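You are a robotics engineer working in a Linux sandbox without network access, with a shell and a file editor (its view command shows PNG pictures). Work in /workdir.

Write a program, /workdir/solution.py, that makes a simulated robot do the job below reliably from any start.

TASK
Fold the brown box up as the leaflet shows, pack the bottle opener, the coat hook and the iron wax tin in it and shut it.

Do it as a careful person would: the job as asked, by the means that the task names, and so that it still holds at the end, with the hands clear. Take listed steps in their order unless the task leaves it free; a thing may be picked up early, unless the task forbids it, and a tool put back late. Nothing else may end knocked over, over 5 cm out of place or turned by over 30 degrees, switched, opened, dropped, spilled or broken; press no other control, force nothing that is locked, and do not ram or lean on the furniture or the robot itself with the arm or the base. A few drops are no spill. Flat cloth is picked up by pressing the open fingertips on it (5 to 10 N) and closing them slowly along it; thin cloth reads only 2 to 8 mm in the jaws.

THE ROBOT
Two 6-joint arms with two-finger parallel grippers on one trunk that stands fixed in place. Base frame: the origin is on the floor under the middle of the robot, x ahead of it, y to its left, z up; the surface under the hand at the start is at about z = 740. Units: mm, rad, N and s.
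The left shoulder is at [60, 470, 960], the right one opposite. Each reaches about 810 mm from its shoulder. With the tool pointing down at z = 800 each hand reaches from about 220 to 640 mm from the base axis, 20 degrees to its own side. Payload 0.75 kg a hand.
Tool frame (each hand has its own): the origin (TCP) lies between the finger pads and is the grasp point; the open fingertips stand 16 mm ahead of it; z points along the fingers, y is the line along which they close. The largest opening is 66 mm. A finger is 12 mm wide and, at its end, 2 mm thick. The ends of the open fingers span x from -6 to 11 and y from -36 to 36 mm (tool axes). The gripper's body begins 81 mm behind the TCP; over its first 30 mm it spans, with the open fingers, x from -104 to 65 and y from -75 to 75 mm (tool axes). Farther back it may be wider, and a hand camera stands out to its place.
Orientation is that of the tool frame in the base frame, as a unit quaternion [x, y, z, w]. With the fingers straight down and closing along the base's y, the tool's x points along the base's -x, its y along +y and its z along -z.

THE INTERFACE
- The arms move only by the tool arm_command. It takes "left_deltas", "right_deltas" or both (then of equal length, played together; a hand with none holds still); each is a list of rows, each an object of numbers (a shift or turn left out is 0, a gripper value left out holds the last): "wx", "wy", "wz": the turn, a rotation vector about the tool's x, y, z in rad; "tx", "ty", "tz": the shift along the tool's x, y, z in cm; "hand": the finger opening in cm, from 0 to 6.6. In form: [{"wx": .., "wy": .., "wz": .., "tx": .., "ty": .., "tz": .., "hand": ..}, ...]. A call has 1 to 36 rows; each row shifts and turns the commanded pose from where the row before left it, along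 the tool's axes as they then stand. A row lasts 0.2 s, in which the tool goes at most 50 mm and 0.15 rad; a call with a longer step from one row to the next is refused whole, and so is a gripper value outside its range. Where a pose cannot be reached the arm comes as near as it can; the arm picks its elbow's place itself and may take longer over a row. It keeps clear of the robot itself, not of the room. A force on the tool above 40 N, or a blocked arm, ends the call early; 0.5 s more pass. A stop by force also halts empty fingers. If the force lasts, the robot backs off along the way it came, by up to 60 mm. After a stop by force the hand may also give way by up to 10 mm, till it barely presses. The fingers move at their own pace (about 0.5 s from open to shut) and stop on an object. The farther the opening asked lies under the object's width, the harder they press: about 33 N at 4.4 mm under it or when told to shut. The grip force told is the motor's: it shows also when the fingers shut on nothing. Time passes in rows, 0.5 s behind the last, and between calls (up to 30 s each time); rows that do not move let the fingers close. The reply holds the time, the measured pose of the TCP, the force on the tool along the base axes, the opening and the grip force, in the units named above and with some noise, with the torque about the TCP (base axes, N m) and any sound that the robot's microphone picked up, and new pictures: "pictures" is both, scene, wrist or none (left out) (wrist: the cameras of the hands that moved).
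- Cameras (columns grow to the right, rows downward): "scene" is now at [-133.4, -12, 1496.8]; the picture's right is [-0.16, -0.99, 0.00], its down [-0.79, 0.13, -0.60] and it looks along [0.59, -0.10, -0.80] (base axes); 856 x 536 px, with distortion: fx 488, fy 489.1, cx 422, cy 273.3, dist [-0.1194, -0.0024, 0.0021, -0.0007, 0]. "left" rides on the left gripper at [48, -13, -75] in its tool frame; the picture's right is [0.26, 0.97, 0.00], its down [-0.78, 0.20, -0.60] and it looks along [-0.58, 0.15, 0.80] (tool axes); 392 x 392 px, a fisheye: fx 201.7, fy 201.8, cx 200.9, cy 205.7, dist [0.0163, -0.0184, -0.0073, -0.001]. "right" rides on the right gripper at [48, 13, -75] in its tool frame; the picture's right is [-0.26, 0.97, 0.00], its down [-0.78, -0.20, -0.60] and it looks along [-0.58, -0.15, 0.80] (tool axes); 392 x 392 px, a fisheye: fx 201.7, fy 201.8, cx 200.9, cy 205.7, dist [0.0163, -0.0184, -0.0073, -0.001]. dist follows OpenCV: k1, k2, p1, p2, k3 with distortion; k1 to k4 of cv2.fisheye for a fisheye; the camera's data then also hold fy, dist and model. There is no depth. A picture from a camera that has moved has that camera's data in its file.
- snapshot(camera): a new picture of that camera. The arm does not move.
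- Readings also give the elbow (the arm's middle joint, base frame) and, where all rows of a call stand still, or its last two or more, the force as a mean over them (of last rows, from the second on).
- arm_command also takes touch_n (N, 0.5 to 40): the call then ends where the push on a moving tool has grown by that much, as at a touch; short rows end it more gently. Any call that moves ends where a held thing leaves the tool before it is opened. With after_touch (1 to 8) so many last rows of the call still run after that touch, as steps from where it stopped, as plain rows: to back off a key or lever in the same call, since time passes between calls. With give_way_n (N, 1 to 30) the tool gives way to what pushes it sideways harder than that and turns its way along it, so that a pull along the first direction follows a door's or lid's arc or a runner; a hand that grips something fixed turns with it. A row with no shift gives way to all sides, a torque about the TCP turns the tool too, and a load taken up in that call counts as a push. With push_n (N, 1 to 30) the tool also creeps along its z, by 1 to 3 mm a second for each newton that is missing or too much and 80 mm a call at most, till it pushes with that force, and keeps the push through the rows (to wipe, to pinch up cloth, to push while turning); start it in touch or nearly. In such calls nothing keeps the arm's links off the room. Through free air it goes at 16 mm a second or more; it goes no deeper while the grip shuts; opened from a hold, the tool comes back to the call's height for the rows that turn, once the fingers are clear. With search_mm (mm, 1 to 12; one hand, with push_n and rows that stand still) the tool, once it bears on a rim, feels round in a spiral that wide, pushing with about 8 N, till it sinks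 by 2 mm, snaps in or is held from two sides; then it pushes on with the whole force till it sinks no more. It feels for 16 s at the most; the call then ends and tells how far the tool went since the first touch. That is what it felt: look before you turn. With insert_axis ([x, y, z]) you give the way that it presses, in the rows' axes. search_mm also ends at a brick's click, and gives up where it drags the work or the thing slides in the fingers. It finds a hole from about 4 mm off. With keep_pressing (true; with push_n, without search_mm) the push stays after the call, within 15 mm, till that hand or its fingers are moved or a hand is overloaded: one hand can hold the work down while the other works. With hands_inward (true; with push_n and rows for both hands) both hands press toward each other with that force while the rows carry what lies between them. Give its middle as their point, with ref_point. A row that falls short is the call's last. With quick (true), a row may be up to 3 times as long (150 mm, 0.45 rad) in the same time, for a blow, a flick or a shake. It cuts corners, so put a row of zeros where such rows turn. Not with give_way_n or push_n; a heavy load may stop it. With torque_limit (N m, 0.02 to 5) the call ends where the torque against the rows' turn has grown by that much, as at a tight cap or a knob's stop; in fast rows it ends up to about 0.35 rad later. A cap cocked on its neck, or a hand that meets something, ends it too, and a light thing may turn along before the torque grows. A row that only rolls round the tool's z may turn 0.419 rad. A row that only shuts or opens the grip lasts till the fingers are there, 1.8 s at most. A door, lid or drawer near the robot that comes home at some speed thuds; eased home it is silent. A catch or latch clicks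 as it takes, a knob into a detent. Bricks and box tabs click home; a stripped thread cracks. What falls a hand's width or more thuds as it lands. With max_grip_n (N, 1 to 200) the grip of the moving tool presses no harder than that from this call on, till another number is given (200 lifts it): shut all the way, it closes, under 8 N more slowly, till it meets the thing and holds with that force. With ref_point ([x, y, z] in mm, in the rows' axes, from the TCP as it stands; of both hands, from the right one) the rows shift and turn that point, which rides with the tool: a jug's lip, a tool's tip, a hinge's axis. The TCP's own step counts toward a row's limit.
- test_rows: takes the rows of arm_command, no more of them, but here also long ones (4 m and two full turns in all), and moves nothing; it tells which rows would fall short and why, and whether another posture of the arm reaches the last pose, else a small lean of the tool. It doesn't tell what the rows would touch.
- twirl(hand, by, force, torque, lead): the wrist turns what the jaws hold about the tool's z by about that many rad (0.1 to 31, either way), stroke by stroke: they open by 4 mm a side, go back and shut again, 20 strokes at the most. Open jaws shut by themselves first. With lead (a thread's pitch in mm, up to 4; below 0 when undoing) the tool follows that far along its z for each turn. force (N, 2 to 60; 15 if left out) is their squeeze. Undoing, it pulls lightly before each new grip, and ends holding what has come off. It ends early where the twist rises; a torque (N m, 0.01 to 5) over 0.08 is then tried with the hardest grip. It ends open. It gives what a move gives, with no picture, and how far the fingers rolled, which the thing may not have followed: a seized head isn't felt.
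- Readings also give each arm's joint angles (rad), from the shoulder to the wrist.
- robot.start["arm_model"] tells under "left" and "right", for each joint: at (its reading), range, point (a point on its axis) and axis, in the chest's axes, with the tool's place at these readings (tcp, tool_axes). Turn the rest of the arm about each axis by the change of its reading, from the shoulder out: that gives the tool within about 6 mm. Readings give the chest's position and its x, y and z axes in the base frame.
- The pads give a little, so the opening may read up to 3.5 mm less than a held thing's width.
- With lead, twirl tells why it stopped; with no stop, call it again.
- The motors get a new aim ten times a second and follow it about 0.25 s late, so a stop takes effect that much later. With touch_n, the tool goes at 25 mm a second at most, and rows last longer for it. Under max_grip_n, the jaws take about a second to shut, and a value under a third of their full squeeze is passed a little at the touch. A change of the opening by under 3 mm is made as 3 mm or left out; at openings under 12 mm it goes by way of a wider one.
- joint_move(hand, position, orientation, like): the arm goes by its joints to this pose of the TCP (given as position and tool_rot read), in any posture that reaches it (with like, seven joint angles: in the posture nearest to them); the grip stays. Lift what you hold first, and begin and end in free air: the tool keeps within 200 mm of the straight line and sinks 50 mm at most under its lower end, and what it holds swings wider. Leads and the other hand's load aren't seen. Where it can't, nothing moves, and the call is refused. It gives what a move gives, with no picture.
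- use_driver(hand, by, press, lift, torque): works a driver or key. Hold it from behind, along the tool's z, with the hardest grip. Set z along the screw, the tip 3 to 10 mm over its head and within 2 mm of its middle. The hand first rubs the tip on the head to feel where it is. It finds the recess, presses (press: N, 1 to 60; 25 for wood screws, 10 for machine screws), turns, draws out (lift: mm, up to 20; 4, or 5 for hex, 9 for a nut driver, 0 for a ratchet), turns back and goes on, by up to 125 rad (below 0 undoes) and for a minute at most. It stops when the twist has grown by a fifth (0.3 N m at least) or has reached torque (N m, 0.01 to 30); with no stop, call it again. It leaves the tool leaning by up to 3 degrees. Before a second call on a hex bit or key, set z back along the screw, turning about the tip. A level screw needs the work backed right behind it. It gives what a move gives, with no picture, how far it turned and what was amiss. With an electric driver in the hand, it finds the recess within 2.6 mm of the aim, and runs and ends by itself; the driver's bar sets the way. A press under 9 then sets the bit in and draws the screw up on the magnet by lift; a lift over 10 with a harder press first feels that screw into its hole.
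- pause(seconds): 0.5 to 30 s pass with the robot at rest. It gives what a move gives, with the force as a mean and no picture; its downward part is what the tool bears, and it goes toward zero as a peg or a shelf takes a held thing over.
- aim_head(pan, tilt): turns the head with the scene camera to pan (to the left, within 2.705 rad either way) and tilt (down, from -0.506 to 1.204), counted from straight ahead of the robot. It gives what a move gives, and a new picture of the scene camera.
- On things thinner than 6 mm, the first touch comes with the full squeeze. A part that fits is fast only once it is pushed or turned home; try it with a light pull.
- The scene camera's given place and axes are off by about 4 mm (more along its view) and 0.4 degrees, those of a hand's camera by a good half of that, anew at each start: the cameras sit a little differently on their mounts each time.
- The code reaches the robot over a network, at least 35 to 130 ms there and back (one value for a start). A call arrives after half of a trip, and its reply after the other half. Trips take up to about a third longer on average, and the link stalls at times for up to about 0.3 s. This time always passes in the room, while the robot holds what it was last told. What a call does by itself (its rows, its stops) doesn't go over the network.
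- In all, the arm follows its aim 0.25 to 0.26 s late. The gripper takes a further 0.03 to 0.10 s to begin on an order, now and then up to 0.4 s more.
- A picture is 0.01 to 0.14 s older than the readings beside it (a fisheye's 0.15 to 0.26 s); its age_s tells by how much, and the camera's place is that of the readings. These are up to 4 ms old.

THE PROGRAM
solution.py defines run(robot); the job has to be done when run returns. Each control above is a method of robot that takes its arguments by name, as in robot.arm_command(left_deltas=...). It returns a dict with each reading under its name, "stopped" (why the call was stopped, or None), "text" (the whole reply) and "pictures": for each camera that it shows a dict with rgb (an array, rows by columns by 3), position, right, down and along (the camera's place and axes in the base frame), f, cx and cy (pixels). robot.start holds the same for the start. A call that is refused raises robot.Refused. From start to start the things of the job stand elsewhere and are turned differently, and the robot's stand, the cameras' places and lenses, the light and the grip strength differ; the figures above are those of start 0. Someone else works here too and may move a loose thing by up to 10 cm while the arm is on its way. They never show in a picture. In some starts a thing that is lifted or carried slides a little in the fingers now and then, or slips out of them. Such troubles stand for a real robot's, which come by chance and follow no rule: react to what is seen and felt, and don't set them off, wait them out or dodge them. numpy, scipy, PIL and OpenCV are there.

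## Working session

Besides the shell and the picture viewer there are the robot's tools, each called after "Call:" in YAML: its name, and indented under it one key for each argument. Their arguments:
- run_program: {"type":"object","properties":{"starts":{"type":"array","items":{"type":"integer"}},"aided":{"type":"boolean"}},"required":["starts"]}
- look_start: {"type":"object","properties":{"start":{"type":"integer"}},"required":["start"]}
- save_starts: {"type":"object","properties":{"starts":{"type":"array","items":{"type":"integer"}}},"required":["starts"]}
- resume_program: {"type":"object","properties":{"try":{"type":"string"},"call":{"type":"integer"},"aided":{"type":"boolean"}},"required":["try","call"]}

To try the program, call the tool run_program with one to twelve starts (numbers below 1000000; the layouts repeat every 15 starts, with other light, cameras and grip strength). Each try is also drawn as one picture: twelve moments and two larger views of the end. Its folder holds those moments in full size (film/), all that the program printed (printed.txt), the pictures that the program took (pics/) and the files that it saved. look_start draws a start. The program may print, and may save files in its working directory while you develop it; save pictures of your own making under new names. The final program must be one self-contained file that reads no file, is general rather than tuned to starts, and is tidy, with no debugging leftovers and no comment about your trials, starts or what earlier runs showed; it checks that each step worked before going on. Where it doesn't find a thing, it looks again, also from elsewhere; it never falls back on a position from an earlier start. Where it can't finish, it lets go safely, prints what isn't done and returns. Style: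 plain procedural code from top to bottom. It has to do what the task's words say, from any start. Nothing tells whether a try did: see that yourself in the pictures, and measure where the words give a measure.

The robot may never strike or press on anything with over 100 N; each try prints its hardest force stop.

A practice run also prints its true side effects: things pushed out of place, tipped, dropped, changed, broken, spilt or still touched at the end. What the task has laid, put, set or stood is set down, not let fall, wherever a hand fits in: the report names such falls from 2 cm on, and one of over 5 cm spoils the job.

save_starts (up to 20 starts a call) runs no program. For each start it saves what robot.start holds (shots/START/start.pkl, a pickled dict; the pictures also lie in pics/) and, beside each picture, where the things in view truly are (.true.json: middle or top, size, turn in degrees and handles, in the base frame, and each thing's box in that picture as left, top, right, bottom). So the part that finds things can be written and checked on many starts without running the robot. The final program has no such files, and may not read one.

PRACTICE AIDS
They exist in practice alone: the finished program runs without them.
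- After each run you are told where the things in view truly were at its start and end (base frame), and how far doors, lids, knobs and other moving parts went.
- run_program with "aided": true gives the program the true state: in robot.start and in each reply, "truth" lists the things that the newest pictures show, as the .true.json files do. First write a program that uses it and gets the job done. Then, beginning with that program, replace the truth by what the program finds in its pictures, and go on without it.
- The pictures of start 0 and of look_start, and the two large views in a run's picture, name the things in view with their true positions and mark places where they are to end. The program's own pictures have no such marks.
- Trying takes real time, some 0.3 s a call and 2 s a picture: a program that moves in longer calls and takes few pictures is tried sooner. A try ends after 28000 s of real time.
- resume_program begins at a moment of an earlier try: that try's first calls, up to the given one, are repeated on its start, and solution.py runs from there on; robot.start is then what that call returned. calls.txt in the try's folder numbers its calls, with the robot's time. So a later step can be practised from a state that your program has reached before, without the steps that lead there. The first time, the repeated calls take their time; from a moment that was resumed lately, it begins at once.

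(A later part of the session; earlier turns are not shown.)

```bash
cd /workdir; ls; wc -l src/*; cat src/a_head.py src/b_arm.py
```

```text
__pycache__
dev
pics
runs
shots
solution.py
src
src_070
src_076
src_077
src_078
src_ctx8
start0
   77 src/a_head.py
  257 src/b_arm.py
   93 src/c_box.py
  227 src/d_see.py
  134 src/e_prep.py
  232 src/f_fold.py
  101 src/g_shut.py
  235 src/h_pack.py
   45 src/i_run.py
 1401 total
"""Fold the brown mailer box as its leaflet shows, pack the three things in it and shut it.

Lengths are in mm and angles in degrees, but joint angles in rad. The box's frame has its origin on the
table under the middle of the floor; u runs along the front wall, away from the robot, and v toward the lid.
"""
from contextlib import suppress
from types import SimpleNamespace

import cv2
import numpy as np
from scipy.ndimage import map_coordinates
from scipy.spatial.transform import Rotation

TABLE = 740.0
CARD = 3.0
DOWN = np.diag([-1.0, 1.0, -1.0])

job = SimpleNamespace()
box = SimpleNamespace()
head = SimpleNamespace(name="scene")
left = SimpleNamespace(name="left", side=1)
right = SimpleNamespace(name="right", side=-1)


class Trouble(Exception):
    """A step did not work."""


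class Stopped(Trouble):
    """The robot ended a move early."""


# ---------------------------------------------------------------- geometry

def vec(*numbers):
    return np.array(numbers, float)


def spin(axis, rad):
    c, s = np.cos(rad), np.sin(rad)
    i, j = (axis + 1) % 3, (axis + 2) % 3
    turn = np.eye(3)
    turn[i, i] = turn[j, j] = c
    turn[j, i], turn[i, j] = s, -s
    return turn


def about_x(degrees):
    return spin(0, np.radians(degrees))


def about_y(degrees):
    return spin(1, np.radians(degrees))


def about_z(degrees):
    return spin(2, np.radians(degrees))


def turned(degrees):
    """The rotation with this rotation vector."""
    return cv2.Rodrigues(np.radians(np.asarray(degrees, float)))[0]


def turn_between(axes, other):
    """The rotation vector (rad) from one orientation to another, in the first one's axes."""
    return Rotation.from_matrix(axes.T @ other).as_rotvec()


def blend(axes, other, part):
    return axes @ cv2.Rodrigues(part * turn_between(axes, other))[0]


def leaning(turn, to_x=0.0, to_y=0.0):
    """Fingers down and turned about the vertical, then the hand's top leant toward y and toward x."""
    return about_y(to_x) @ about_x(-to_y) @ about_z(turn) @ DOWN


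# ---------------------------------------------------------------- the arms

ELBOW = vec(59.55, 0, 300)
UPPER_ARM, FOREARM, WRIST = np.linalg.norm(ELBOW), 300.0, 200.0
KINK = np.arctan2(ELBOW[0], ELBOW[2])
TOOL_AXES = np.array([[0.0, 0, 1], [0, 1, 0], [-1, 0, 0]])
REACH = 597.0
STIFFNESS = vec(60, 265, 227, 15, 40, 10) * 1000     # N mm / rad
OPEN = 66.0
# An arm's errors: six joint zeros, the shoulder's place and lean, its camera's place and turn.
ERROR_SPREAD = vec(1, 0.8, 0.8, 3, 3, 3, 4, 4, 3, 0.3, 0.3, 1.5, 1.5, 1.5, 0.25, 0.25, 0.25)


def press(newtons):
    return vec(0, 0, -newtons)


def shoulder(arm):
    return vec(60, 470 * arm.side, 960)


def chain(q):
    """From the shoulder: the tool's place and axes, and a point and the axis of each joint."""
    waist = spin(2, q[0])
    upper = waist @ spin(1, q[1])
    fore = upper @ spin(1, q[2] - np.pi / 2)
    rolled = fore @ spin(0, q[3])
    hand = rolled @ spin(1, q[4]) @ spin(0, q[5])
    elbow = upper @ ELBOW
    wrist = elbow + FOREARM * fore[:, 0]
    points = np.array([np.zeros(3), np.zeros(3), elbow, wrist, wrist, wrist])
    axes = np.array([waist[:, 2], waist[:, 1], waist[:, 1], fore[:, 0], rolled[:, 1], hand[:, 0]])
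    return wrist + WRIST * hand[:, 0], hand @ TOOL_AXES, points, axes


def unchain(place, axes):
    """The joint angles for a tool's pose given from the shoulder."""
    wrist = place - WRIST * axes[:, 2]
    span = min(np.linalg.norm(wrist), UPPER_ARM + FOREARM - 0.01)
    waist = np.arctan2(wrist[1], wrist[0])
    elbow = KINK + np.arccos((span ** 2 - UPPER_ARM ** 2 - FOREARM ** 2) / (2 * UPPER_ARM * FOREARM))
    lift = (np.arctan2(np.hypot(wrist[0], wrist[1]), wrist[2]) - KINK
            - np.arccos((span ** 2 + UPPER_ARM ** 2 - FOREARM ** 2) / (2 * UPPER_ARM * span)))
    m = (spin(2, waist) @ spin(1, lift + elbow - np.pi / 2)).T @ axes @ TOOL_AXES.T
    return vec(waist, lift, elbow, np.arctan2(m[1, 0], -m[2, 0]), np.arccos(np.clip(m[0, 0], -1, 1)),
               np.arctan2(m[0, 1], m[0, 2]))


def told_pose(arm, q):
    """The tool's pose as the robot reckons it."""
    place, axes = chain(q)[:2]
    return place + shoulder(arm), axes


def true_pose(arm, q):
    place, axes = chain(q + np.radians(arm.error[:6]))[:2]
    lean = turned([*arm.error[9:11], 0])
    return shoulder(arm) + arm.error[6:9] + lean @ place, lean @ axes


def joints_for(arm, place, axes):
    """The joint readings at which the tool truly has this pose, or None if the arm cannot take it."""
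    lean = turned([*arm.error[9:11], 0])
    place, axes = lean.T @ (place - shoulder(arm) - arm.error[6:9]), lean.T @ axes
    q = unchain(place, axes) - np.radians(arm.error[:6])
    if np.linalg.norm(place - WRIST * axes[:, 2]) > REACH or abs(q[3]) > 2.2 or not 0.12 < q[4] < 2.15 or abs(q[5]) > 2.98:
        return None
    return q


def read_joints(arm):
    axes = Rotation.from_quat(job.reply[arm.name + "_tool_rot"]).as_matrix()
    return unchain(job.reply[arm.name + "_position"] - shoulder(arm), axes)


def read_gap(arm):
    return job.reply[arm.name + "_finger_gap"]


def fingertip(finger, gap):
    """In the tool's frame, the inner edge of a finger's end (finger -1 or 1) or the point between them (0)."""
    return vec(2.5, finger * gap / 2, 16)


def read_tip(arm, finger):
    place, axes = true_pose(arm, read_joints(arm))
    return place + axes @ fingertip(finger, read_gap(arm))


def tip_drop(axes):
    """How far the lowest corner of a leaning finger's end lies under its middle."""
    return 5.5 * abs(axes[2, 0]) + 2 * abs(axes[2, 1])


def tip_height(arm, q, finger, gap):
    place, axes = true_pose(arm, q)
    return (place + axes @ fingertip(finger, gap))[2] - tip_drop(axes) - TABLE


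def home(arm):
    """Take the arm to its resting pose, from which its commanded pose is known."""
    place = vec(330, 400 * arm.side, 1000)
    job.reply = job.robot.joint_move(hand=arm.name, position=place.tolist(), orientation=[0, 1, 0, 0])
    arm.command = place, DOWN
    arm.q = arm.aim = unchain(place - shoulder(arm), DOWN)
    arm.way, arm.trim, arm.push = np.zeros(6), np.zeros(3), np.zeros(3)
    arm.gap = read_gap(arm)


def softness(q, way, push, tip):
    """How far beyond q the joints' command has to lie: for the arm's weight, its friction and the push."""
    place, axes, points, joint_axes = chain(q)
    torque = lambda at, force: np.cross(joint_axes, at - points) @ force
    load = (torque(place - 108 * axes[:, 2], press(1)) + torque(points[3], press(0.56))
            + torque(points[2], press(0.94)) * vec(0, 1, 0, 0, 0, 0)) / 1000
    sag = vec(0, -1.7, -1.8, 0, 1.7, 0) - vec(0, 21.4, 19.5, 88, 62, 0) * load
    play = vec(5.7, 2.5, 6.3, 2, 1.3, 5) + vec(0, 11.2, 2.9, 0, 0, 0) * np.abs(load)
    return (sag + play * way) / 1000 + torque(place + axes @ tip, push) / STIFFNESS


def rows_to(arm, q, push, tip):
    """Rows that bring the soft joints to q while the tool's point `tip` presses with the force `push`."""
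    place, axes = chain(q)[:2]
    aim = unchain(place + arm.trim, axes)
    arm.way = np.clip(arm.way + (aim - arm.aim) / 0.0007, -1, 1)
    arm.q, arm.aim, arm.push = q, aim, push
    begin, end = arm.command, told_pose(arm, aim + softness(aim, arm.way, push, tip))
    count = 1 + int(max(np.linalg.norm(end[0] - begin[0]) / 49, np.linalg.norm(turn_between(begin[1], end[1])) / 0.147))
    rows = []
    for part in np.arange(1, count + 1) / count:
        place, axes = begin[0] + part * (end[0] - begin[0]), blend(begin[1], end[1], part)
        step = *turn_between(arm.command[1], axes), *(arm.command[1].T @ (place - arm.command[0]) / 10)
        rows.append(dict(zip(("wx", "wy", "wz", "tx", "ty", "tz"), map(float, step))))
        arm.command = place, axes
    return rows


def note(reply):
    job.reply = reply
    job.clicks += reply["text"].count("click")


def wait(seconds):
    note(job.robot.pause(seconds=seconds))


def send(arm, rows, **options):
    for first in range(0, len(rows), 36):
        note(job.robot.arm_command(**{arm.name + "_deltas": rows[first:first + 36]}, **options))
        for _ in range(4):
            if "left the tool" in (job.reply["stopped"] or "") and len(rows) - first <= 36:
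                # Something slid out from between the fingers. That cut the call short and reset both arms' commands.
                for each in (left, right):
                    note(job.robot.joint_move(hand=each.name, position=each.command[0].tolist(),
                                              orientation=Rotation.from_matrix(each.command[1]).as_quat().tolist()))
                note(job.robot.arm_command(**{arm.name + "_deltas": [dict(hand=float(arm.gap) / 10), {}]}))
        if job.reply["stopped"] or "measured one" in job.reply["text"] or "out of reach" in job.reply["text"]:
            raise Stopped(f"the {arm.name} arm was stopped on its way")


def send_both(left_rows, right_rows):
    count = max(len(left_rows), len(right_rows))
    send(left, (left_rows + [{}] * count)[:count], right_deltas=(right_rows + [{}] * count)[:count])


def learn_trim(arm):
    """After a move through free air: make up for a part of what the hand fell short."""
    short = chain(arm.q)[0] - chain(read_joints(arm))[0]
    arm.trim = arm.trim + 0.4 * np.clip(short, -3, 3)


def plan(arm, stops, finger=0, pace=10.0):
    """Rows that lead a fingertip in straight lines, `pace` mm to the row, through stops that give any of
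    its place `at`, the tool's `axes`, the `gap` and the force `push`."""
    place, axes = true_pose(arm, arm.q)
    now = dict(at=place + axes @ fingertip(finger, arm.gap), axes=axes, gap=arm.gap, push=arm.push)
    poses = []
    for stop in stops:
        goal = {**now, **stop}
        count = 1 + int(max(np.linalg.norm(goal["at"] - now["at"]) / pace, abs(goal["gap"] - now["gap"]) / max(pace, 3.01),
                            np.linalg.norm(turn_between(now["axes"], goal["axes"])) / min(0.125, 0.014 * pace)))
        for part in np.arange(1, count + 1) / count:
            at, gap, push = (now[key] + part * (goal[key] - now[key]) for key in ("at", "gap", "push"))
            axes = blend(now["axes"], goal["axes"], part)
            q = joints_for(arm, at - axes @ fingertip(finger, gap), axes)
            if q is None:
                raise Trouble(f"the {arm.name} hand cannot reach {at.round()}")
            poses.append((q, push, gap))
        now = goal
    rows, sent_gap = [], arm.gap
    for q, push, gap in poses:
        rows += rows_to(arm, q, push, fingertip(finger, gap))
    # The fingers are quicker than the arm, so they get their orders one row later.
    if now["gap"] != arm.gap:
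        rows.append({})
    for row, (_, _, gap) in zip(rows[-len(poses):], poses):
        if gap != sent_gap and (min(abs(gap - now["gap"]), abs(gap - sent_gap)) >= 3 or gap == now["gap"]):
            row["hand"], sent_gap = float(gap) / 10, gap
    arm.gap = now["gap"]
    return rows


def move(arm, *stops, finger=0, pace=10.0, **options):
    send(arm, plan(arm, stops, finger, pace), **options)


def swing(arm, at, axes, gap=None, finger=0):
    """Go through free air by the joints."""
    gap = arm.gap if gap is None else gap
    begin, end = arm.q, joints_for(arm, at - axes @ fingertip(finger, gap), axes)
    if end is None:
        raise Trouble(f"the {arm.name} hand cannot reach {at.round()}")
    poses = [chain(begin + part * (end - begin))[:2] for part in np.linspace(0, 1, 11)]
    count = 1 + int(10 * max(max(np.linalg.norm(b[0] - a[0]) / 42, np.linalg.norm(turn_between(a[1], b[1])) / 0.135)
                             for a, b in zip(poses, poses[1:])))
    rows = []
    for part in [*np.arange(1, count) / count, 1 - 0.3 / count, 1]:
        rows += rows_to(arm, begin + part * (end - begin), np.zeros(3), np.zeros(3))
    if gap != arm.gap:
        rows[0]["hand"], arm.gap = float(gap) / 10, gap
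    send(arm, rows)
    learn_trim(arm)


def least_lean(arm, poses, least=0):
    """The least lean toward the arm's own side at which it reaches all of poses(lean), each (fingertips' place, axes)."""
    for lean in range(least, 42, 2):
        if all(joints_for(arm, at - axes @ fingertip(0, 0) + vec(3, -5 * arm.side, 0), axes) is not None
               for at, axes in poses(lean * arm.side)):
            return lean * arm.side
    raise Trouble(f"the box is out of the {arm.name} hand's reach")


def rise(arm, by, **stop):
    place, axes = true_pose(arm, arm.q)
    move(arm, dict(at=place + axes @ fingertip(0, 0) - by * axes[:, 2], push=np.zeros(3), **stop), pace=30)


def park(arm):
    at = vec(330, 400 * arm.side, 984)
    if np.linalg.norm(read_tip(arm, 0) - at) > 40:
        swing(arm, at, DOWN, OPEN)


def withdraw():
    """Set down what is being carried, let go, draw both hands back and take them to their resting poses."""
    if job.carrying:
        rows = int(np.clip((read_tip(right, 0)[2] - TABLE) / 5, 1, 36))
        note(job.robot.arm_command(right_deltas=[dict(tz=0.5)] * rows, touch_n=15))
        job.carrying = False
    for arm in (right, left):
        height = job.reply[arm.name + "_position"][2] - TABLE
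        back = [dict(tz=-2.5)] * int(np.clip((170 - height) / 25, 0, 5))
        note(job.robot.arm_command(**{arm.name + "_deltas": [dict(hand=min(read_gap(arm) + 24, OPEN) / 10), {}, {}] + back}))
    for arm in (right, left):
        home(arm)
```

```bash
cd /workdir; cat src/h_pack.py src/i_run.py
```

```text
# ---------------------------------------------------------------- packing

def arc(a, b, radius, begin, end):
    return [(a + radius * np.cos(t), b + radius * np.sin(t)) for t in np.radians(np.linspace(begin, end, 13))]


# Seen from above, each thing is a few strokes (points, width). It is gripped at a point across a width, and has
# its place (u, v, turn) in the box.
THINGS = {
    "bottle opener": SimpleNamespace(strokes=[([(-51, 0), (14, 0)], 16), (arc(38.5, 0, 15.5, 0, 360), 9)],
                                     grip=(3, 0), width=13, place=(-46, 4, 90)),
    "coat hook": SimpleNamespace(strokes=[([(51, 21), *arc(-33, 2, 19, 90, 270), (-19, -17), (-19, -22)], 9)],
                                 grip=(-4, 21), width=5, place=(31, 4, -90)),
    "iron wax tin": SimpleNamespace(strokes=[(arc(0, 0, 19, 0, 360), 15)], grip=(0, 0), width=48, place=(3, -18, 90)),
}
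BESIDE_BOX, PACKING_PLACE = (170, 780, -460, 120), (345, 40)
# Where the right hand looks from (x, y, turn) when the head's picture (None) does not show a thing.
LOOKOUTS = [None, (330, -190, 180), (480, -230, 0), (330, -330, 150), (400, -120, -70)]


def thing_shape(name, turn, step, size, wider=0):
    shape = np.zeros((2 * size + 1, 2 * size + 1), np.uint8)
    for points, width in THINGS[name].strokes:
        cells = np.array(points, float) @ about_z(turn)[:2, :2].T / step + size
        cv2.polylines(shape, [np.round(16 * cells[:, ::-1]).astype(np.int32, order="C")], False, 255,
                      int((width + wider) / step), cv2.LINE_AA, 4)
    return shape.astype(np.float32) / 255


def map_things(view, area, step, on_card):
    """From above: how much each place differs in colour from the table or the card, from 0 to 1, and the places."""
    clear = view.clear & (on_card or silhouette(view) == 0)
    (tone, places), (bright, _), (clear, _) = (from_above(view, image, step, TABLE + 9, area) for image in (view.tone, view.bright, clear))
    clear = clear > 0.9
    if on_card:
        tone = cv2.GaussianBlur(tone * (bright + 10) / np.maximum(bright + 6 - np.percentile(bright[clear], 1), 6), (0, 0), 0.8)
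        likeness = (0.72 - tone / np.median(tone[clear])) / 0.25
    else:
        tone += 0.07 * np.clip(2 - 2 * bright / np.percentile(bright[clear], 70), 0, 1)
        likeness = (tone - np.percentile(tone[clear], 30) - 0.035) / 0.05
        # What is far wider than any of the things is not the blue table.
        clear &= cv2.morphologyEx((likeness > 0.5).astype(np.uint8), cv2.MORPH_OPEN, np.ones((50, 50))) == 0
    if view.arm:
        likeness = cv2.dilate(likeness, np.ones((3, 3)))
    return np.where(clear, np.clip(likeness, 0, 1), 0.3).astype(np.float32), places


def find_things(view, names, area, on_card=False):
    """Lay the things' shapes on the picture, the best fitting first: for each, how well it fits and its pose."""
    step, size = 1.5, 48
    likeness, places = map_things(view, area, step, on_card)
    likeness = cv2.copyMakeBorder(likeness, size, size, size, size, cv2.BORDER_REPLICATE)
    DEV.like0 = likeness.copy()

    def match(name, turn):
        shape = thing_shape(name, turn, step, size)
        margin = thing_shape(name, turn, step, size, 24) - thing_shape(name, turn, step, size, 8)
        score = cv2.matchTemplate(likeness, shape / shape.sum() - margin / margin.sum(), cv2.TM_CCORR)
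        return score.max(), name, turn, np.unravel_index(score.argmax(), score.shape)

    found = {}
    while len(found) < len(names):
        _, name, turn, _ = max(match(name, turn) for name in names if name not in found for turn in range(0, 360, 8))
        score, name, turn, (row, column) = max(match(name, near) for near in np.arange(turn - 6, turn + 7, 1.5))
        found[name] = score, vec(*places[row, column][:2], turn)
        likeness[row:row + 2 * size + 1, column:column + 2 * size + 1] *= 1 - thing_shape(name, turn, step, size, 10)
    return found


def off_box(place):
    """How far a place lies outside the box's walls."""
    return np.max(np.abs(about_z(box.pose[2])[:2, :2].T @ (place[:2] - box.pose[:2])) - (HALF_LENGTH, HALF_WIDTH))


def on_thing(name, pose, height=3):
    """The place at which a thing with this pose is gripped."""
    return vec(*pose[:2], TABLE + height + CARD * (off_box(pose) < 0)) + about_z(pose[2]) @ vec(*THINGS[name].grip, 0)


def pose_in_box(name):
    u, v, turn = THINGS[name].place
    return vec(*on_box(u, v, 0)[:2], box.pose[2] + turn)


def can_grip(at, axes):
    """Whether the right hand reaches this place and the air above it, with its body off the robot's stand."""
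    body = at + np.array([(-115, 0, -111), (70, 0, -86), (0, 75, -92), (0, -75, -92)]) @ axes.T
    return (np.all((body[:, 0] > 185) | (body[:, 2] > 860)) and
            all(joints_for(right, at + vec(3, 3, height) - axes @ fingertip(0, 0), axes) is not None for height in (0, 80)))


def grip_turns(name, pose):
    """The turns of the hand at which it can take the thing, the least first."""
    turns = range(0, 360, 45) if name == "iron wax tin" else (pose[2], pose[2] + 180)
    return sorted(turns, key=lambda turn: abs((turn + 225) % 360 - 180))


def any_grip(name, pose):
    """The hand's axes for taking a thing where it lies, leaning toward the shoulder as little as will do."""
    at = on_thing(name, pose)
    back = (shoulder(right) - at)[:2] / np.linalg.norm((shoulder(right) - at)[:2])
    for lean in range(0, 50, 3):
        for turn in grip_turns(name, pose):
            if can_grip(at, leaning(turn, *(lean * back))):
                return leaning(turn, *(lean * back))
    raise Trouble(f"the {name} lies out of reach")


def way_into_box(name, pose):
    """The hand's axes and place for taking the thing, and for setting it down in the box, or None."""
    goal = pose_in_box(name)
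    for lean in range(0, 22, 3):
        for end in (box_axes(-90, 0, -lean), box_axes(90, 0, -lean)):
            for begin_turn in range(0, 360, 30) if name == "iron wax tin" else [pose[2]]:
                way = on_thing(name, pose), about_z(begin_turn - goal[2]) @ end, on_thing(name, goal), end
                if can_grip(*way[:2]) and can_grip(*way[2:]):
                    return way
    return None


def way_nearer(name, pose, others):
    """The same for setting it down on a free spot of the table that is easy to reach."""
    axes = any_grip(name, pose)
    spots = [vec(x, y, pose[2]) for x in range(330, 550, 30) for y in range(-310, -170, 30)]
    spots = [spot for spot in spots if can_grip(on_thing(name, spot), axes) and way_into_box(name, spot)]
    if not spots:
        raise Trouble(f"there is no spot to which the {name} can be moved")
    spot = max(spots, key=lambda spot: min([150] + [np.linalg.norm(spot[:2] - other[:2]) for other in others])
               - np.linalg.norm(spot[:2] - (400, -240)) / 20)
    return on_thing(name, pose), axes, on_thing(name, spot), axes


def seek(name, attempt):
    """Find a thing on the table, from the head or else from the hand, and make sure of it from right above.
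    Gives its pose and those of the other things."""
    first = attempt // 2
    for count, lookout in enumerate(LOOKOUTS[first:] + LOOKOUTS[:first] + [None]):
        if lookout:
            view = look_from(right, vec(*lookout[:2], TABLE + 200), leaning(lookout[2]))
        else:
            park(right)
            view = locate()[0]
        found = find_things(view, job.unpacked, BESIDE_BOX)
        dev("found", *(f"{n[:4]} {s:.2f} {p}" for n, (s, p) in found.items()))
        (score, pose), others = found.pop(name), [other for fits, other in found.values() if fits > 0.55]
        # If the hand's camera never makes the thing out, the head's has to do.
        if count == len(LOOKOUTS) and score > 0.65:
            return pose, others
        for _ in range(3):
            if score < 0.52:
                break
            way, before = way_into_box(name, pose), pose
            view = look_from(right, on_thing(name, pose, 80), way[1] if way else any_grip(name, pose))
            score, pose = find_things(view, job.unpacked, around(pose, 150))[name]
            dev("close", f"{score:.2f}", pose)
            keep("close", view)
            if score > 0.65 and np.linalg.norm(pose[:2] - before[:2]) < 25:
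                return pose, others
    raise Trouble(f"the {name} is not to be seen")


def carry_thing(name, begin, begin_axes, end, end_axes):
    """Take a thing and set it down; gives whether it was still in the fingers then."""
    width = THINGS[name].width
    gap = min(width + 24, OPEN)

    def holds():
        return width - 5 < read_gap(right) < width + 5 and read_gap(right) > 1.2

    begin = begin + vec(0, 0, tip_drop(begin_axes) + gap / 2 * abs(begin_axes[2, 1]))
    end = end + vec(0, 0, tip_drop(end_axes) + gap / 2 * abs(end_axes[2, 1]))
    swing(right, begin + vec(0, 0, 70), begin_axes, gap)
    move(right, dict(at=begin + vec(0, 0, 26)), pace=20)
    learn_trim(right)
    move(right, dict(at=begin), pace=7)
    if read_tip(right, 0)[2] < begin[2] + 6:
        move(right, dict(gap=0.0), pace=OPEN, max_grip_n=30)
        wait(1)
        job.carrying = holds()
        dev("gripped", read_gap(right))
    for at, axes in ((begin + vec(0, 0, 72), begin_axes), (end + vec(0, 0, 68), end_axes)):
        if holds():
            swing(right, at, axes)
    if holds():
        move(right, dict(at=end + vec(0, 0, 8)), pace=12)
        move(right, dict(at=end, push=press(3)), pace=3)
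        dev("set", read_gap(right), read_tip(right, 0) - end)
    done, job.carrying = holds(), False
    move(right, dict(gap=min(read_gap(right) + 14, OPEN)), pace=OPEN)
    wait(0.5)
    rise(right, 75)
    return done


def pack(name):
    """Put one of the things that still lie on the table into the box, and see that it lies in its place there."""
    pose, regrips = None, 0
    for attempt in range(8):
        if pose is None:
            pose, others = seek(name, attempt)
        crowded = 0 < off_box(on_thing(name, pose)) < 48
        place_box(*(PACKING_PLACE + vec(0, 70) * crowded), slack=18)
        park(left)
        way = None if crowded else way_into_box(name, pose)
        set_down, pose = carry_thing(name, *(way or way_nearer(name, pose, others))), None
        if way:
            view = look_from(right, way[2] + vec(0, 0, 80), way[3])
            score, found = find_things(view, [name] + [other for other in THINGS if other not in job.unpacked], around(box.pose, 85), True)[name]
            dev("inside", f"{score:.2f}", found, pose_in_box(name))
            keep("packed", view)
            miss = (found - pose_in_box(name) + 180) % 360 - 180
            astray = score > 0.66 and (np.linalg.norm(miss[:2]) > 12 or abs(miss[2]) > 15 and name != "iron wax tin")
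            if (set_down and not astray) or (score > 0.66 and regrips > 1):
                return
            if score > 0.66:
                pose, regrips = found, regrips + 1
    raise Trouble(f"the {name} is not packed")


def pack_things():
    """Pack the things one by one, and see that none is left on the table."""
    for _ in range(3):
        while job.unpacked:
            locate()
            pack(job.unpacked[0])
            job.unpacked.pop(0)
        park(right)
        found = find_things(locate()[0], THINGS, BESIDE_BOX)
        dev("left over", *(f"{n[:4]} {s:.2f}" for n, (s, p) in found.items()))
        job.unpacked = [name for name in THINGS if found[name][0] > 0.68]
        if not job.unpacked:
            return
    raise Trouble(f"the {job.unpacked[0]} is still on the table")


# ---------------------------------------------------------------- the job

STEPS = [("finding the blank", find_blank),
         ("gauging the left hand", lambda: survey(left)),
         ("gauging the right hand", lambda: survey(right)),
         ("folding the sides", fold_sides),
         ("folding the ears", fold_ears),
         ("raising the front wall", raise_front),
         ("locking the front wall", lock_front),
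         ("folding the wings", fold_wings),
         ("tilting the lid", tilt_lid),
         ("raising the rear wall and the flap", raise_lid),
         ("packing the things", pack_things),
         ("shutting the lid", shut_lid)]


def try_step(what, step):
    """Do a step, beginning it anew whenever something goes wrong; gives whether it worked."""
    for attempt in range(6):
        try:
            if attempt:
                withdraw()
            step()
            return True
        except (Trouble, job.robot.Refused) as trouble:
            print(f"Trouble in {what}: {trouble}")
            dev("where", [f'{f.name}:{f.lineno}' for f in traceback.extract_tb(trouble.__traceback__)][1:])
    return False


def run(robot):
    job.robot, job.reply = robot, robot.start
    job.clicks, job.carrying, job.unpacked = 0, False, list(THINGS)
    for owner, spread in ((head, HEAD_SPREAD), (left, ERROR_SPREAD), (right, ERROR_SPREAD)):
        owner.error, owner.cast, owner.gain = np.zeros(len(spread)), 0.0, 1.0
    box.pose, box.folds = np.zeros(3), np.zeros(len(PANELS))
    for number, (what, step) in enumerate(STEPS):
        if not try_step(what, step):
            with suppress(robot.Refused):
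                withdraw()
            print("Not done:", ", ".join(what for what, _ in STEPS[number:]))
            return
    print("The box is folded, packed and shut.")
```

```bash
cd /workdir; cat src/c_box.py src/d_see.py
```

```text
# ---------------------------------------------------------------- the box

HALF_LENGTH, HALF_WIDTH, WALL = 91.5, 76.6, 49.0
EAR_CREASE, WING_CREASE = 73.3, 87.0
LID_CREASE, FLAP_CREASE, TOP_CREASE, INNER_CREASE = 125.5, 268.5, -125.6, -132.4
SIDE_END, INNER_END, WING_END, FLAP_END = 140.0, -177.7, 126.8, 307.7


def make_panels():
    """For each panel: its parent, a point on its crease and the way across it, and its outline on the flat blank."""
    def both_halves(points):
        return points + [(-u, v) for u, v in points[::-1]]

    panels = {
        "floor": (None, None, None, both_halves([(HALF_LENGTH, -HALF_WIDTH), (HALF_LENGTH, HALF_WIDTH)])),
        "front": ("floor", (0, -HALF_WIDTH), (0, -1), both_halves([(HALF_LENGTH, TOP_CREASE), (HALF_LENGTH, -HALF_WIDTH)])),
        "top": ("front", (0, TOP_CREASE), (0, -1), both_halves([(88, INNER_CREASE), (88, TOP_CREASE)])),
        "inner": ("top", (0, INNER_CREASE), (0, -1),
                  both_halves([(31.5, INNER_END), (33, -180.5), (67, -180.5), (68.5, INNER_END), (86, INNER_END), (88, INNER_CREASE)])),
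        "back": ("floor", (0, HALF_WIDTH), (0, 1), both_halves([(HALF_LENGTH, HALF_WIDTH), (HALF_LENGTH, LID_CREASE)])),
        "lid": ("back", (0, LID_CREASE), (0, 1), both_halves([(WING_CREASE, LID_CREASE), (WING_CREASE, FLAP_CREASE)])),
        "flap": ("lid", (0, FLAP_CREASE), (0, 1), both_halves([(81, FLAP_CREASE), (70, FLAP_END)])),
    }
    for name, s in (("near", -1), ("far", 1)):
        side = [(HALF_LENGTH, -EAR_CREASE), (SIDE_END, -EAR_CREASE), (SIDE_END, EAR_CREASE), (HALF_LENGTH, EAR_CREASE)]
        ear = [(94.7, EAR_CREASE), (137.8, EAR_CREASE), (137.8, 110.5), (127.3, 130.3), (94.7, 130.3)]
        wing = [(WING_CREASE, 130), (105, 141.7), (118, 158.5), (WING_END, 177), (WING_END, 246.7), (WING_CREASE, 260)]
        panels[name] = "floor", (s * HALF_LENGTH, 0), (s, 0), [(s * u, v) for u, v in side]
        panels[name + " wing"] = "lid", (s * WING_CREASE, 0), (s, 0), [(s * u, v) for u, v in wing]
        for end, t in (("front", -1), ("back", 1)):
            panels[f"{name} {end} ear"] = name, (0, t * EAR_CREASE), (0, t), [(s * u, t * v) for u, v in ear]
    return panels


def make_rims():
    """Points along the panels' outlines: the panel's number, the point, the way along, and whether it is a corner."""
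    rows = []
    for number, (*_, outline) in enumerate(PANELS.values()):
        corners = np.array(outline, float)
        for a, b in zip(corners, np.roll(corners, -1, 0)):
            length = np.linalg.norm(b - a)
            for s in [0, *np.linspace(3, length - 3, max(0, int(length / 4) - 1))]:
                rows.append((number, *(a + (b - a) * s / length), *((b - a) / length), s == 0))
    rows = np.array(rows)
    return rows[:, 0].astype(int), rows[:, 1:3], rows[:, 3:5], rows[:, 5] > 0


PANELS = make_panels()
NUMBER = {name: number for number, name in enumerate(PANELS)}
RIM_PANEL, RIM_POINT, RIM_WAY, RIM_CORNER = make_rims()


def panel_frames(folds):
    """Axes and origins that take the flat blank's points to where its panels stand."""
    axes, origins = [about_z(box.pose[2])], [vec(box.pose[0], box.pose[1], TABLE)]
    for (parent, crease, across, _), fold in zip(list(PANELS.values())[1:], folds[1:]):
        pivot, turn = vec(*crease, CARD / 2), turned(fold * vec(across[1], -across[0], 0))
        origins.append(origins[NUMBER[parent]] + axes[NUMBER[parent]] @ (pivot - turn @ pivot))
        axes.append(axes[NUMBER[parent]] @ turn)
    return np.array(axes), np.array(origins)


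def rim_points():
    """The outlines' points on the card's outer and inner face, and their ways, in the base frame."""
    axes, origins = panel_frames(box.folds)
    axes = axes[RIM_PANEL]
    outer = origins[RIM_PANEL] + np.einsum("nij,nj->ni", axes[:, :, :2], RIM_POINT)
    return np.stack([outer, outer + CARD * axes[:, :, 2]]), np.einsum("nij,nj->ni", axes[:, :, :2], RIM_WAY)


def on_box(u, v, z):
    return vec(box.pose[0], box.pose[1], TABLE) + about_z(box.pose[2]) @ vec(u, v, z)


def box_axes(turn, to_u=0.0, to_v=0.0):
    return about_z(box.pose[2]) @ leaning(turn, to_u, to_v)


def on_panel(name, u, v, off, folds):
    """Where a point of the flat blank lies, `off` mm off the card's outer face, with these creases folded anew."""
    axes, origins = panel_frames([folds.get(panel, fold) for panel, fold in zip(PANELS, box.folds)])
    return origins[NUMBER[name]] + axes[NUMBER[name]] @ vec(u, v, -off)


def fold_of(name):
    return box.folds[NUMBER[name]]


def set_folds(folds):
    for name, fold in folds.items():
        box.folds[NUMBER[name]] = fold


# ---------------------------------------------------------------- seeing

HEAD_SPREAD = vec(5, 5, 8, 0.5, 0.5, 0.5)
WORK_AREA = 250, 600, -150, 400


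def make_view(picture, arm=None):
    """A picture with its camera, which is the head's or an arm's."""
    view = SimpleNamespace(
        arm=arm, q=read_joints(arm) if arm else None, gap=read_gap(arm) if arm else None,
        rgb=cv2.GaussianBlur(picture["rgb"].astype(np.float32), (0, 0), 0.6),
        place=np.array(picture["position"], float), axes=np.array([picture[k] for k in ("right", "down", "along")], float).T,
        focal=vec(picture["f"], picture["fy"]), middle=vec(picture["cx"], picture["cy"]), lens=picture["dist"])
    classify(view)
    return view


def classify(view):
    """Map how warm and how bright the view is, and where it shows card and where the blue table."""
    owner, red, blue = view.arm or head, view.rgb[..., 0], view.rgb[..., 2]
    view.tone = (red - blue - owner.cast * (red + blue)) / (red + blue + 20)
    view.bright = view.rgb.mean(2) * owner.gain
    view.clear = clear_of_fingers(view)
    washed_out_card = (red > 246) & (blue < red - 5)
    view.card = view.clear & (view.tone > 0.06) & (view.bright > 50)
    view.table = view.clear & ~washed_out_card & (view.tone < -0.06 + 0.085 * np.clip((view.bright - 70) / 70, 0, 1))


def balance(views):
    """Make up for a camera's colour cast and exposure, by its views of the blank and the table around it."""
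    owner, tones, brights = views[0].arm or head, [], []
    for view in views:
        tone, bright = (from_above(view, image, 4, TABLE, WORK_AREA)[0] for image in (view.tone, view.bright * view.clear))
        lit = bright > 0.7 * np.percentile(bright, 95)
        tones, brights = [*tones, *tone[lit]], [*brights, *bright[lit]]
    owner.cast += 1.06 * (np.mean(np.percentile(tones, (12, 88))) - 0.04)
    owner.gain *= 185 / np.median(brights)
    for view in views:
        classify(view)


def snapshot(arm=None):
    name = arm.name if arm else "scene"
    return make_view(job.robot.snapshot(camera=name)["pictures"][name], arm)


def look_from(arm, at, axes):
    swing(arm, at, axes, OPEN)
    wait(0.5)
    return snapshot(arm)


def camera(view):
    """Where the view's camera truly was."""
    place, axes, error = view.place, view.axes, head.error
    if view.arm:
        (told_place, told_axes), (tool_place, tool_axes) = told_pose(view.arm, view.q), true_pose(view.arm, view.q)
        turn = tool_axes @ told_axes.T
        place, axes, error = tool_place + turn @ (place - told_place), turn @ axes, view.arm.error[11:]
    return place + axes @ error[:3], axes @ turned(error[3:])


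def project(view, points):
    place, axes = camera(view)
    local, k = (points - place) @ axes, view.lens
    if view.arm:
        radius = np.linalg.norm(local[..., :2], axis=-1, keepdims=True) + 1e-9
        angle = np.minimum(np.arctan2(radius, local[..., 2:]), 1.3)
        flat = local[..., :2] / radius * angle * np.polyval([k[3], k[2], k[1], k[0], 1], angle ** 2)
    else:
        x, y = local[..., 0] / local[..., 2], local[..., 1] / local[..., 2]
        r2 = np.minimum(x * x + y * y, 2.0)
        gain = np.polyval([k[4], k[1], k[0], 1], r2)
        flat = np.stack([x * gain + 2 * k[2] * x * y + k[3] * (r2 + 2 * x * x),
                         y * gain + 2 * k[3] * x * y + k[2] * (r2 + 2 * y * y)], -1)
    return flat * view.focal + view.middle


def clear_of_fingers(view):
    """The part of a picture that a hand's fingers and its lens's rim leave free."""
    clear = (view.bright > 5).astype(np.uint8)
    if view.arm:
        place, axes = true_pose(view.arm, view.q)
        for finger in (-1, 1):
            corners = [(2 + x * (7 + 0.33 * depth), finger * (view.gap / 2 + y), 18 - depth)
                       for depth in (0, 30, 60, 85) for x in (-1, 1) for y in (0.1 * depth - 2, 5 + 0.45 * depth)]
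            cv2.fillConvexPoly(clear, cv2.convexHull(project(view, place + np.array(corners) @ axes.T).astype(np.int32)), 0)
    return clear > 0


def sample(image, pixels, order=0):
    return map_coordinates(image.astype(np.float32, copy=False), [pixels[..., 1], pixels[..., 0]], order=order)


def silhouette(view):
    """The part of the picture that the box should cover."""
    mask, pixels = np.zeros(view.tone.shape, np.uint8), project(view, rim_points()[0])
    for number in range(len(PANELS)):
        outer, inner = np.round(16 * pixels[:, RIM_PANEL == number]).astype(np.int32)
        for face in (outer, inner, (outer + inner) // 2):
            cv2.fillPoly(mask, [face.copy()], 1, shift=4)
    return mask


def match_rims(view, reach):
    """Where the box's silhouette meets the table, within `reach` pixels of where it should:
    the outline's points (face and number), the pixels found and the ways out of the box."""
    points, ways = rim_points()
    pixels = project(view, points)
    along = project(view, points[0] + ways) - pixels[0]
    out = along[:, ::-1] * vec(1, -1) / (np.linalg.norm(along, axis=1, keepdims=True) + 1e-9)
    mask, middle = silhouette(view), pixels.mean(0)
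    clear = 2.5 + np.abs(((pixels[1] - middle) * out).sum(1, keepdims=True))
    ahead, behind = sample(mask, middle + clear * out), sample(mask, middle - clear * out)
    number = np.nonzero((ahead != behind) & ~RIM_CORNER & (np.linalg.norm(along, axis=1) > 0.15))[0]
    out = (out * (behind - ahead)[:, None])[number]
    face = (((pixels[1] - pixels[0])[number] * out).sum(1) > 0).astype(int)
    steps = np.arange(-reach - 3, reach + 3.1, 0.5)
    line = pixels[face, number][:, None] + steps[:, None] * out[:, None]
    tone = sample(view.tone, line, 1)
    fall, steps = tone[:, 4:-6] - tone[:, 6:-4], steps[5:-5]
    edge = (tone[:, :-10] > 0.05) & (tone[:, :-10] - tone[:, 10:] > 0.09) & (sample(view.table, line[:, 10:]) > 0)
    best = np.argmax(edge * fall * (1 - 0.5 * np.abs(steps) / (reach + 1)), 1)
    rows = np.nonzero((best > 0) & (best < len(steps) - 1))[0]
    before, peak, after = (fall[rows, best[rows] + k] for k in (-1, 0, 1))
    shift = steps[best[rows]] + 0.5 * np.clip(0.5 * (before - after) / np.minimum(before - 2 * peak + after, -1e-6), -1, 1)
    return (face[rows], number[rows]), pixels[face, number][rows] + shift[:, None] * out[rows], out[rows]


def fit(views, unknowns, reaches, touches=()):
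    """Adjust the unknowns, each (array, index, spread), till the box's silhouette fits the views and the
    touches, each (arm, joints, finger, gap), lie on the card. Gives the number of outline points that fit."""
    spread = vec(*(unknown[2] for unknown in unknowns))
    change = np.zeros(len(unknowns))

    def misses():
        points = rim_points()[0]
        return np.concatenate([[tip_height(*touch) - CARD for touch in touches]] +
                              [((project(view, points[which]) - found) * out).sum(1)
                               for view, (which, found, out) in zip(views, matches)])

    for reach in reaches:
        matches = [match_rims(view, reach) for view in views]
        miss, slopes = misses(), []
        for array, index, _ in unknowns:
            array[index] += 0.01
            slopes.append((misses() - miss) / 0.01)
            array[index] -= 0.01
        slopes, step, scale = np.array(slopes), np.zeros(len(unknowns)), 0.2 + 0.15 * reach
        for _ in range(4):
            weight = 1 / (scale ** 2 + (miss + step @ slopes) ** 2) / 6
            weight[:len(touches)] = 8
            weighted = slopes * weight
            step = -np.linalg.solve(weighted @ slopes.T + np.diag(spread ** -2), weighted @ miss + change / spread ** 2)
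        change += step
        for (array, index, _), by in zip(unknowns, step):
            array[index] += by
    return int((np.abs(misses()) < 0.8).sum())


def unknown(array, spreads):
    return [(array, index, spread) for index, spread in enumerate(spreads)]


def from_above(view, image, step, height, area):
    """The picture laid on a level area (least and most x, least and most y), with rows along x, and each cell's place."""
    x, y = np.meshgrid(np.arange(*area[:2], step), np.arange(*area[2:], step), indexing="ij")
    places = np.stack([x, y, np.full(x.shape, height)], -1)
    return sample(image, project(view, places), 1), places


def around(place, by):
    return place[0] - by, place[0] + by, place[1] - by, place[1] + by


def search_box(view):
    """Try the box's silhouette, turned every way, all over the table in the head's picture."""
    step, size, guess = 4.0, 81, box.pose[:2].copy()
    likeness, places = from_above(view, view.card.astype(np.float32) - view.table, step, TABLE, (60, 820, -360, 700))
    likeness = cv2.copyMakeBorder(likeness, size, size - 1, size, size - 1, cv2.BORDER_CONSTANT)
    matches = []
    for turn in range(-75, 76, 3):
        box.pose[:] = *guess, turn
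        shape = from_above(view, silhouette(view), step, TABLE, around(guess - 0.01, step * size - 0.1))[0]
        margin = cv2.dilate(shape, np.ones((9, 9), np.uint8)) - shape
        score = cv2.matchTemplate(likeness, shape - margin, cv2.TM_CCORR) / (shape.sum() + margin.sum())
        matches.append((score.max(), *places[np.unravel_index(score.argmax(), score.shape)][:2], turn))
    box.pose[:] = max(matches)[1:]


def scan_fold(views, name):
    """Take the angle of a crease at which the box's silhouette covers the most card and the least table."""
    scores = []
    for angle in range(0, 121, 4):
        set_folds({name: angle})
        masks = [silhouette(view) > 0 for view in views]
        scores.append(sum(view.card[mask].sum() - view.table[mask].sum() for view, mask in zip(views, masks)))
    set_folds({name: 4 * np.argmax(scores)})


def locate(*arms, folds=()):
    """Measure anew, from the head and these hands, where the box stands and how far the named creases are folded."""
    wait(0.5)
    views, before, fits = [snapshot()] + [snapshot(arm) for arm in arms], box.folds.copy(), []
    for again in (False, True):
        if again:
            box.folds[:] = before
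            search_box(views[0])
        count = fit(views, unknown(box.pose, (10, 10, 5)), (14, 9, 6, 4, 3, 2))
        if folds:
            for name in folds:
                scan_fold(views, name)
            count = fit(views, unknown(box.pose, (5, 5, 3)) + [(box.folds, NUMBER[name], 5) for name in folds], (5, 4, 3, 2))
        mask = silhouette(views[0]) > 0
        table, card = views[0].table[mask].mean(), views[0].card[mask].mean()
        dev("seen", count, f"{table:.3f} {card:.2f}", box.pose, *(f"{name}:{fold_of(name):.1f}" for name in folds))
        keep("seen", (views, box.pose, box.folds))
        if table < 0.1 and card > 0.4 and count > 75:
            fits.append((count, tuple(box.pose), tuple(box.folds)))
            if table < 0.022 and count > 110:
                break
    if not fits:
        box.folds[:] = before
        raise Trouble("the box is not to be seen")
    _, box.pose[:], box.folds[:] = max(fits)
    return views
```

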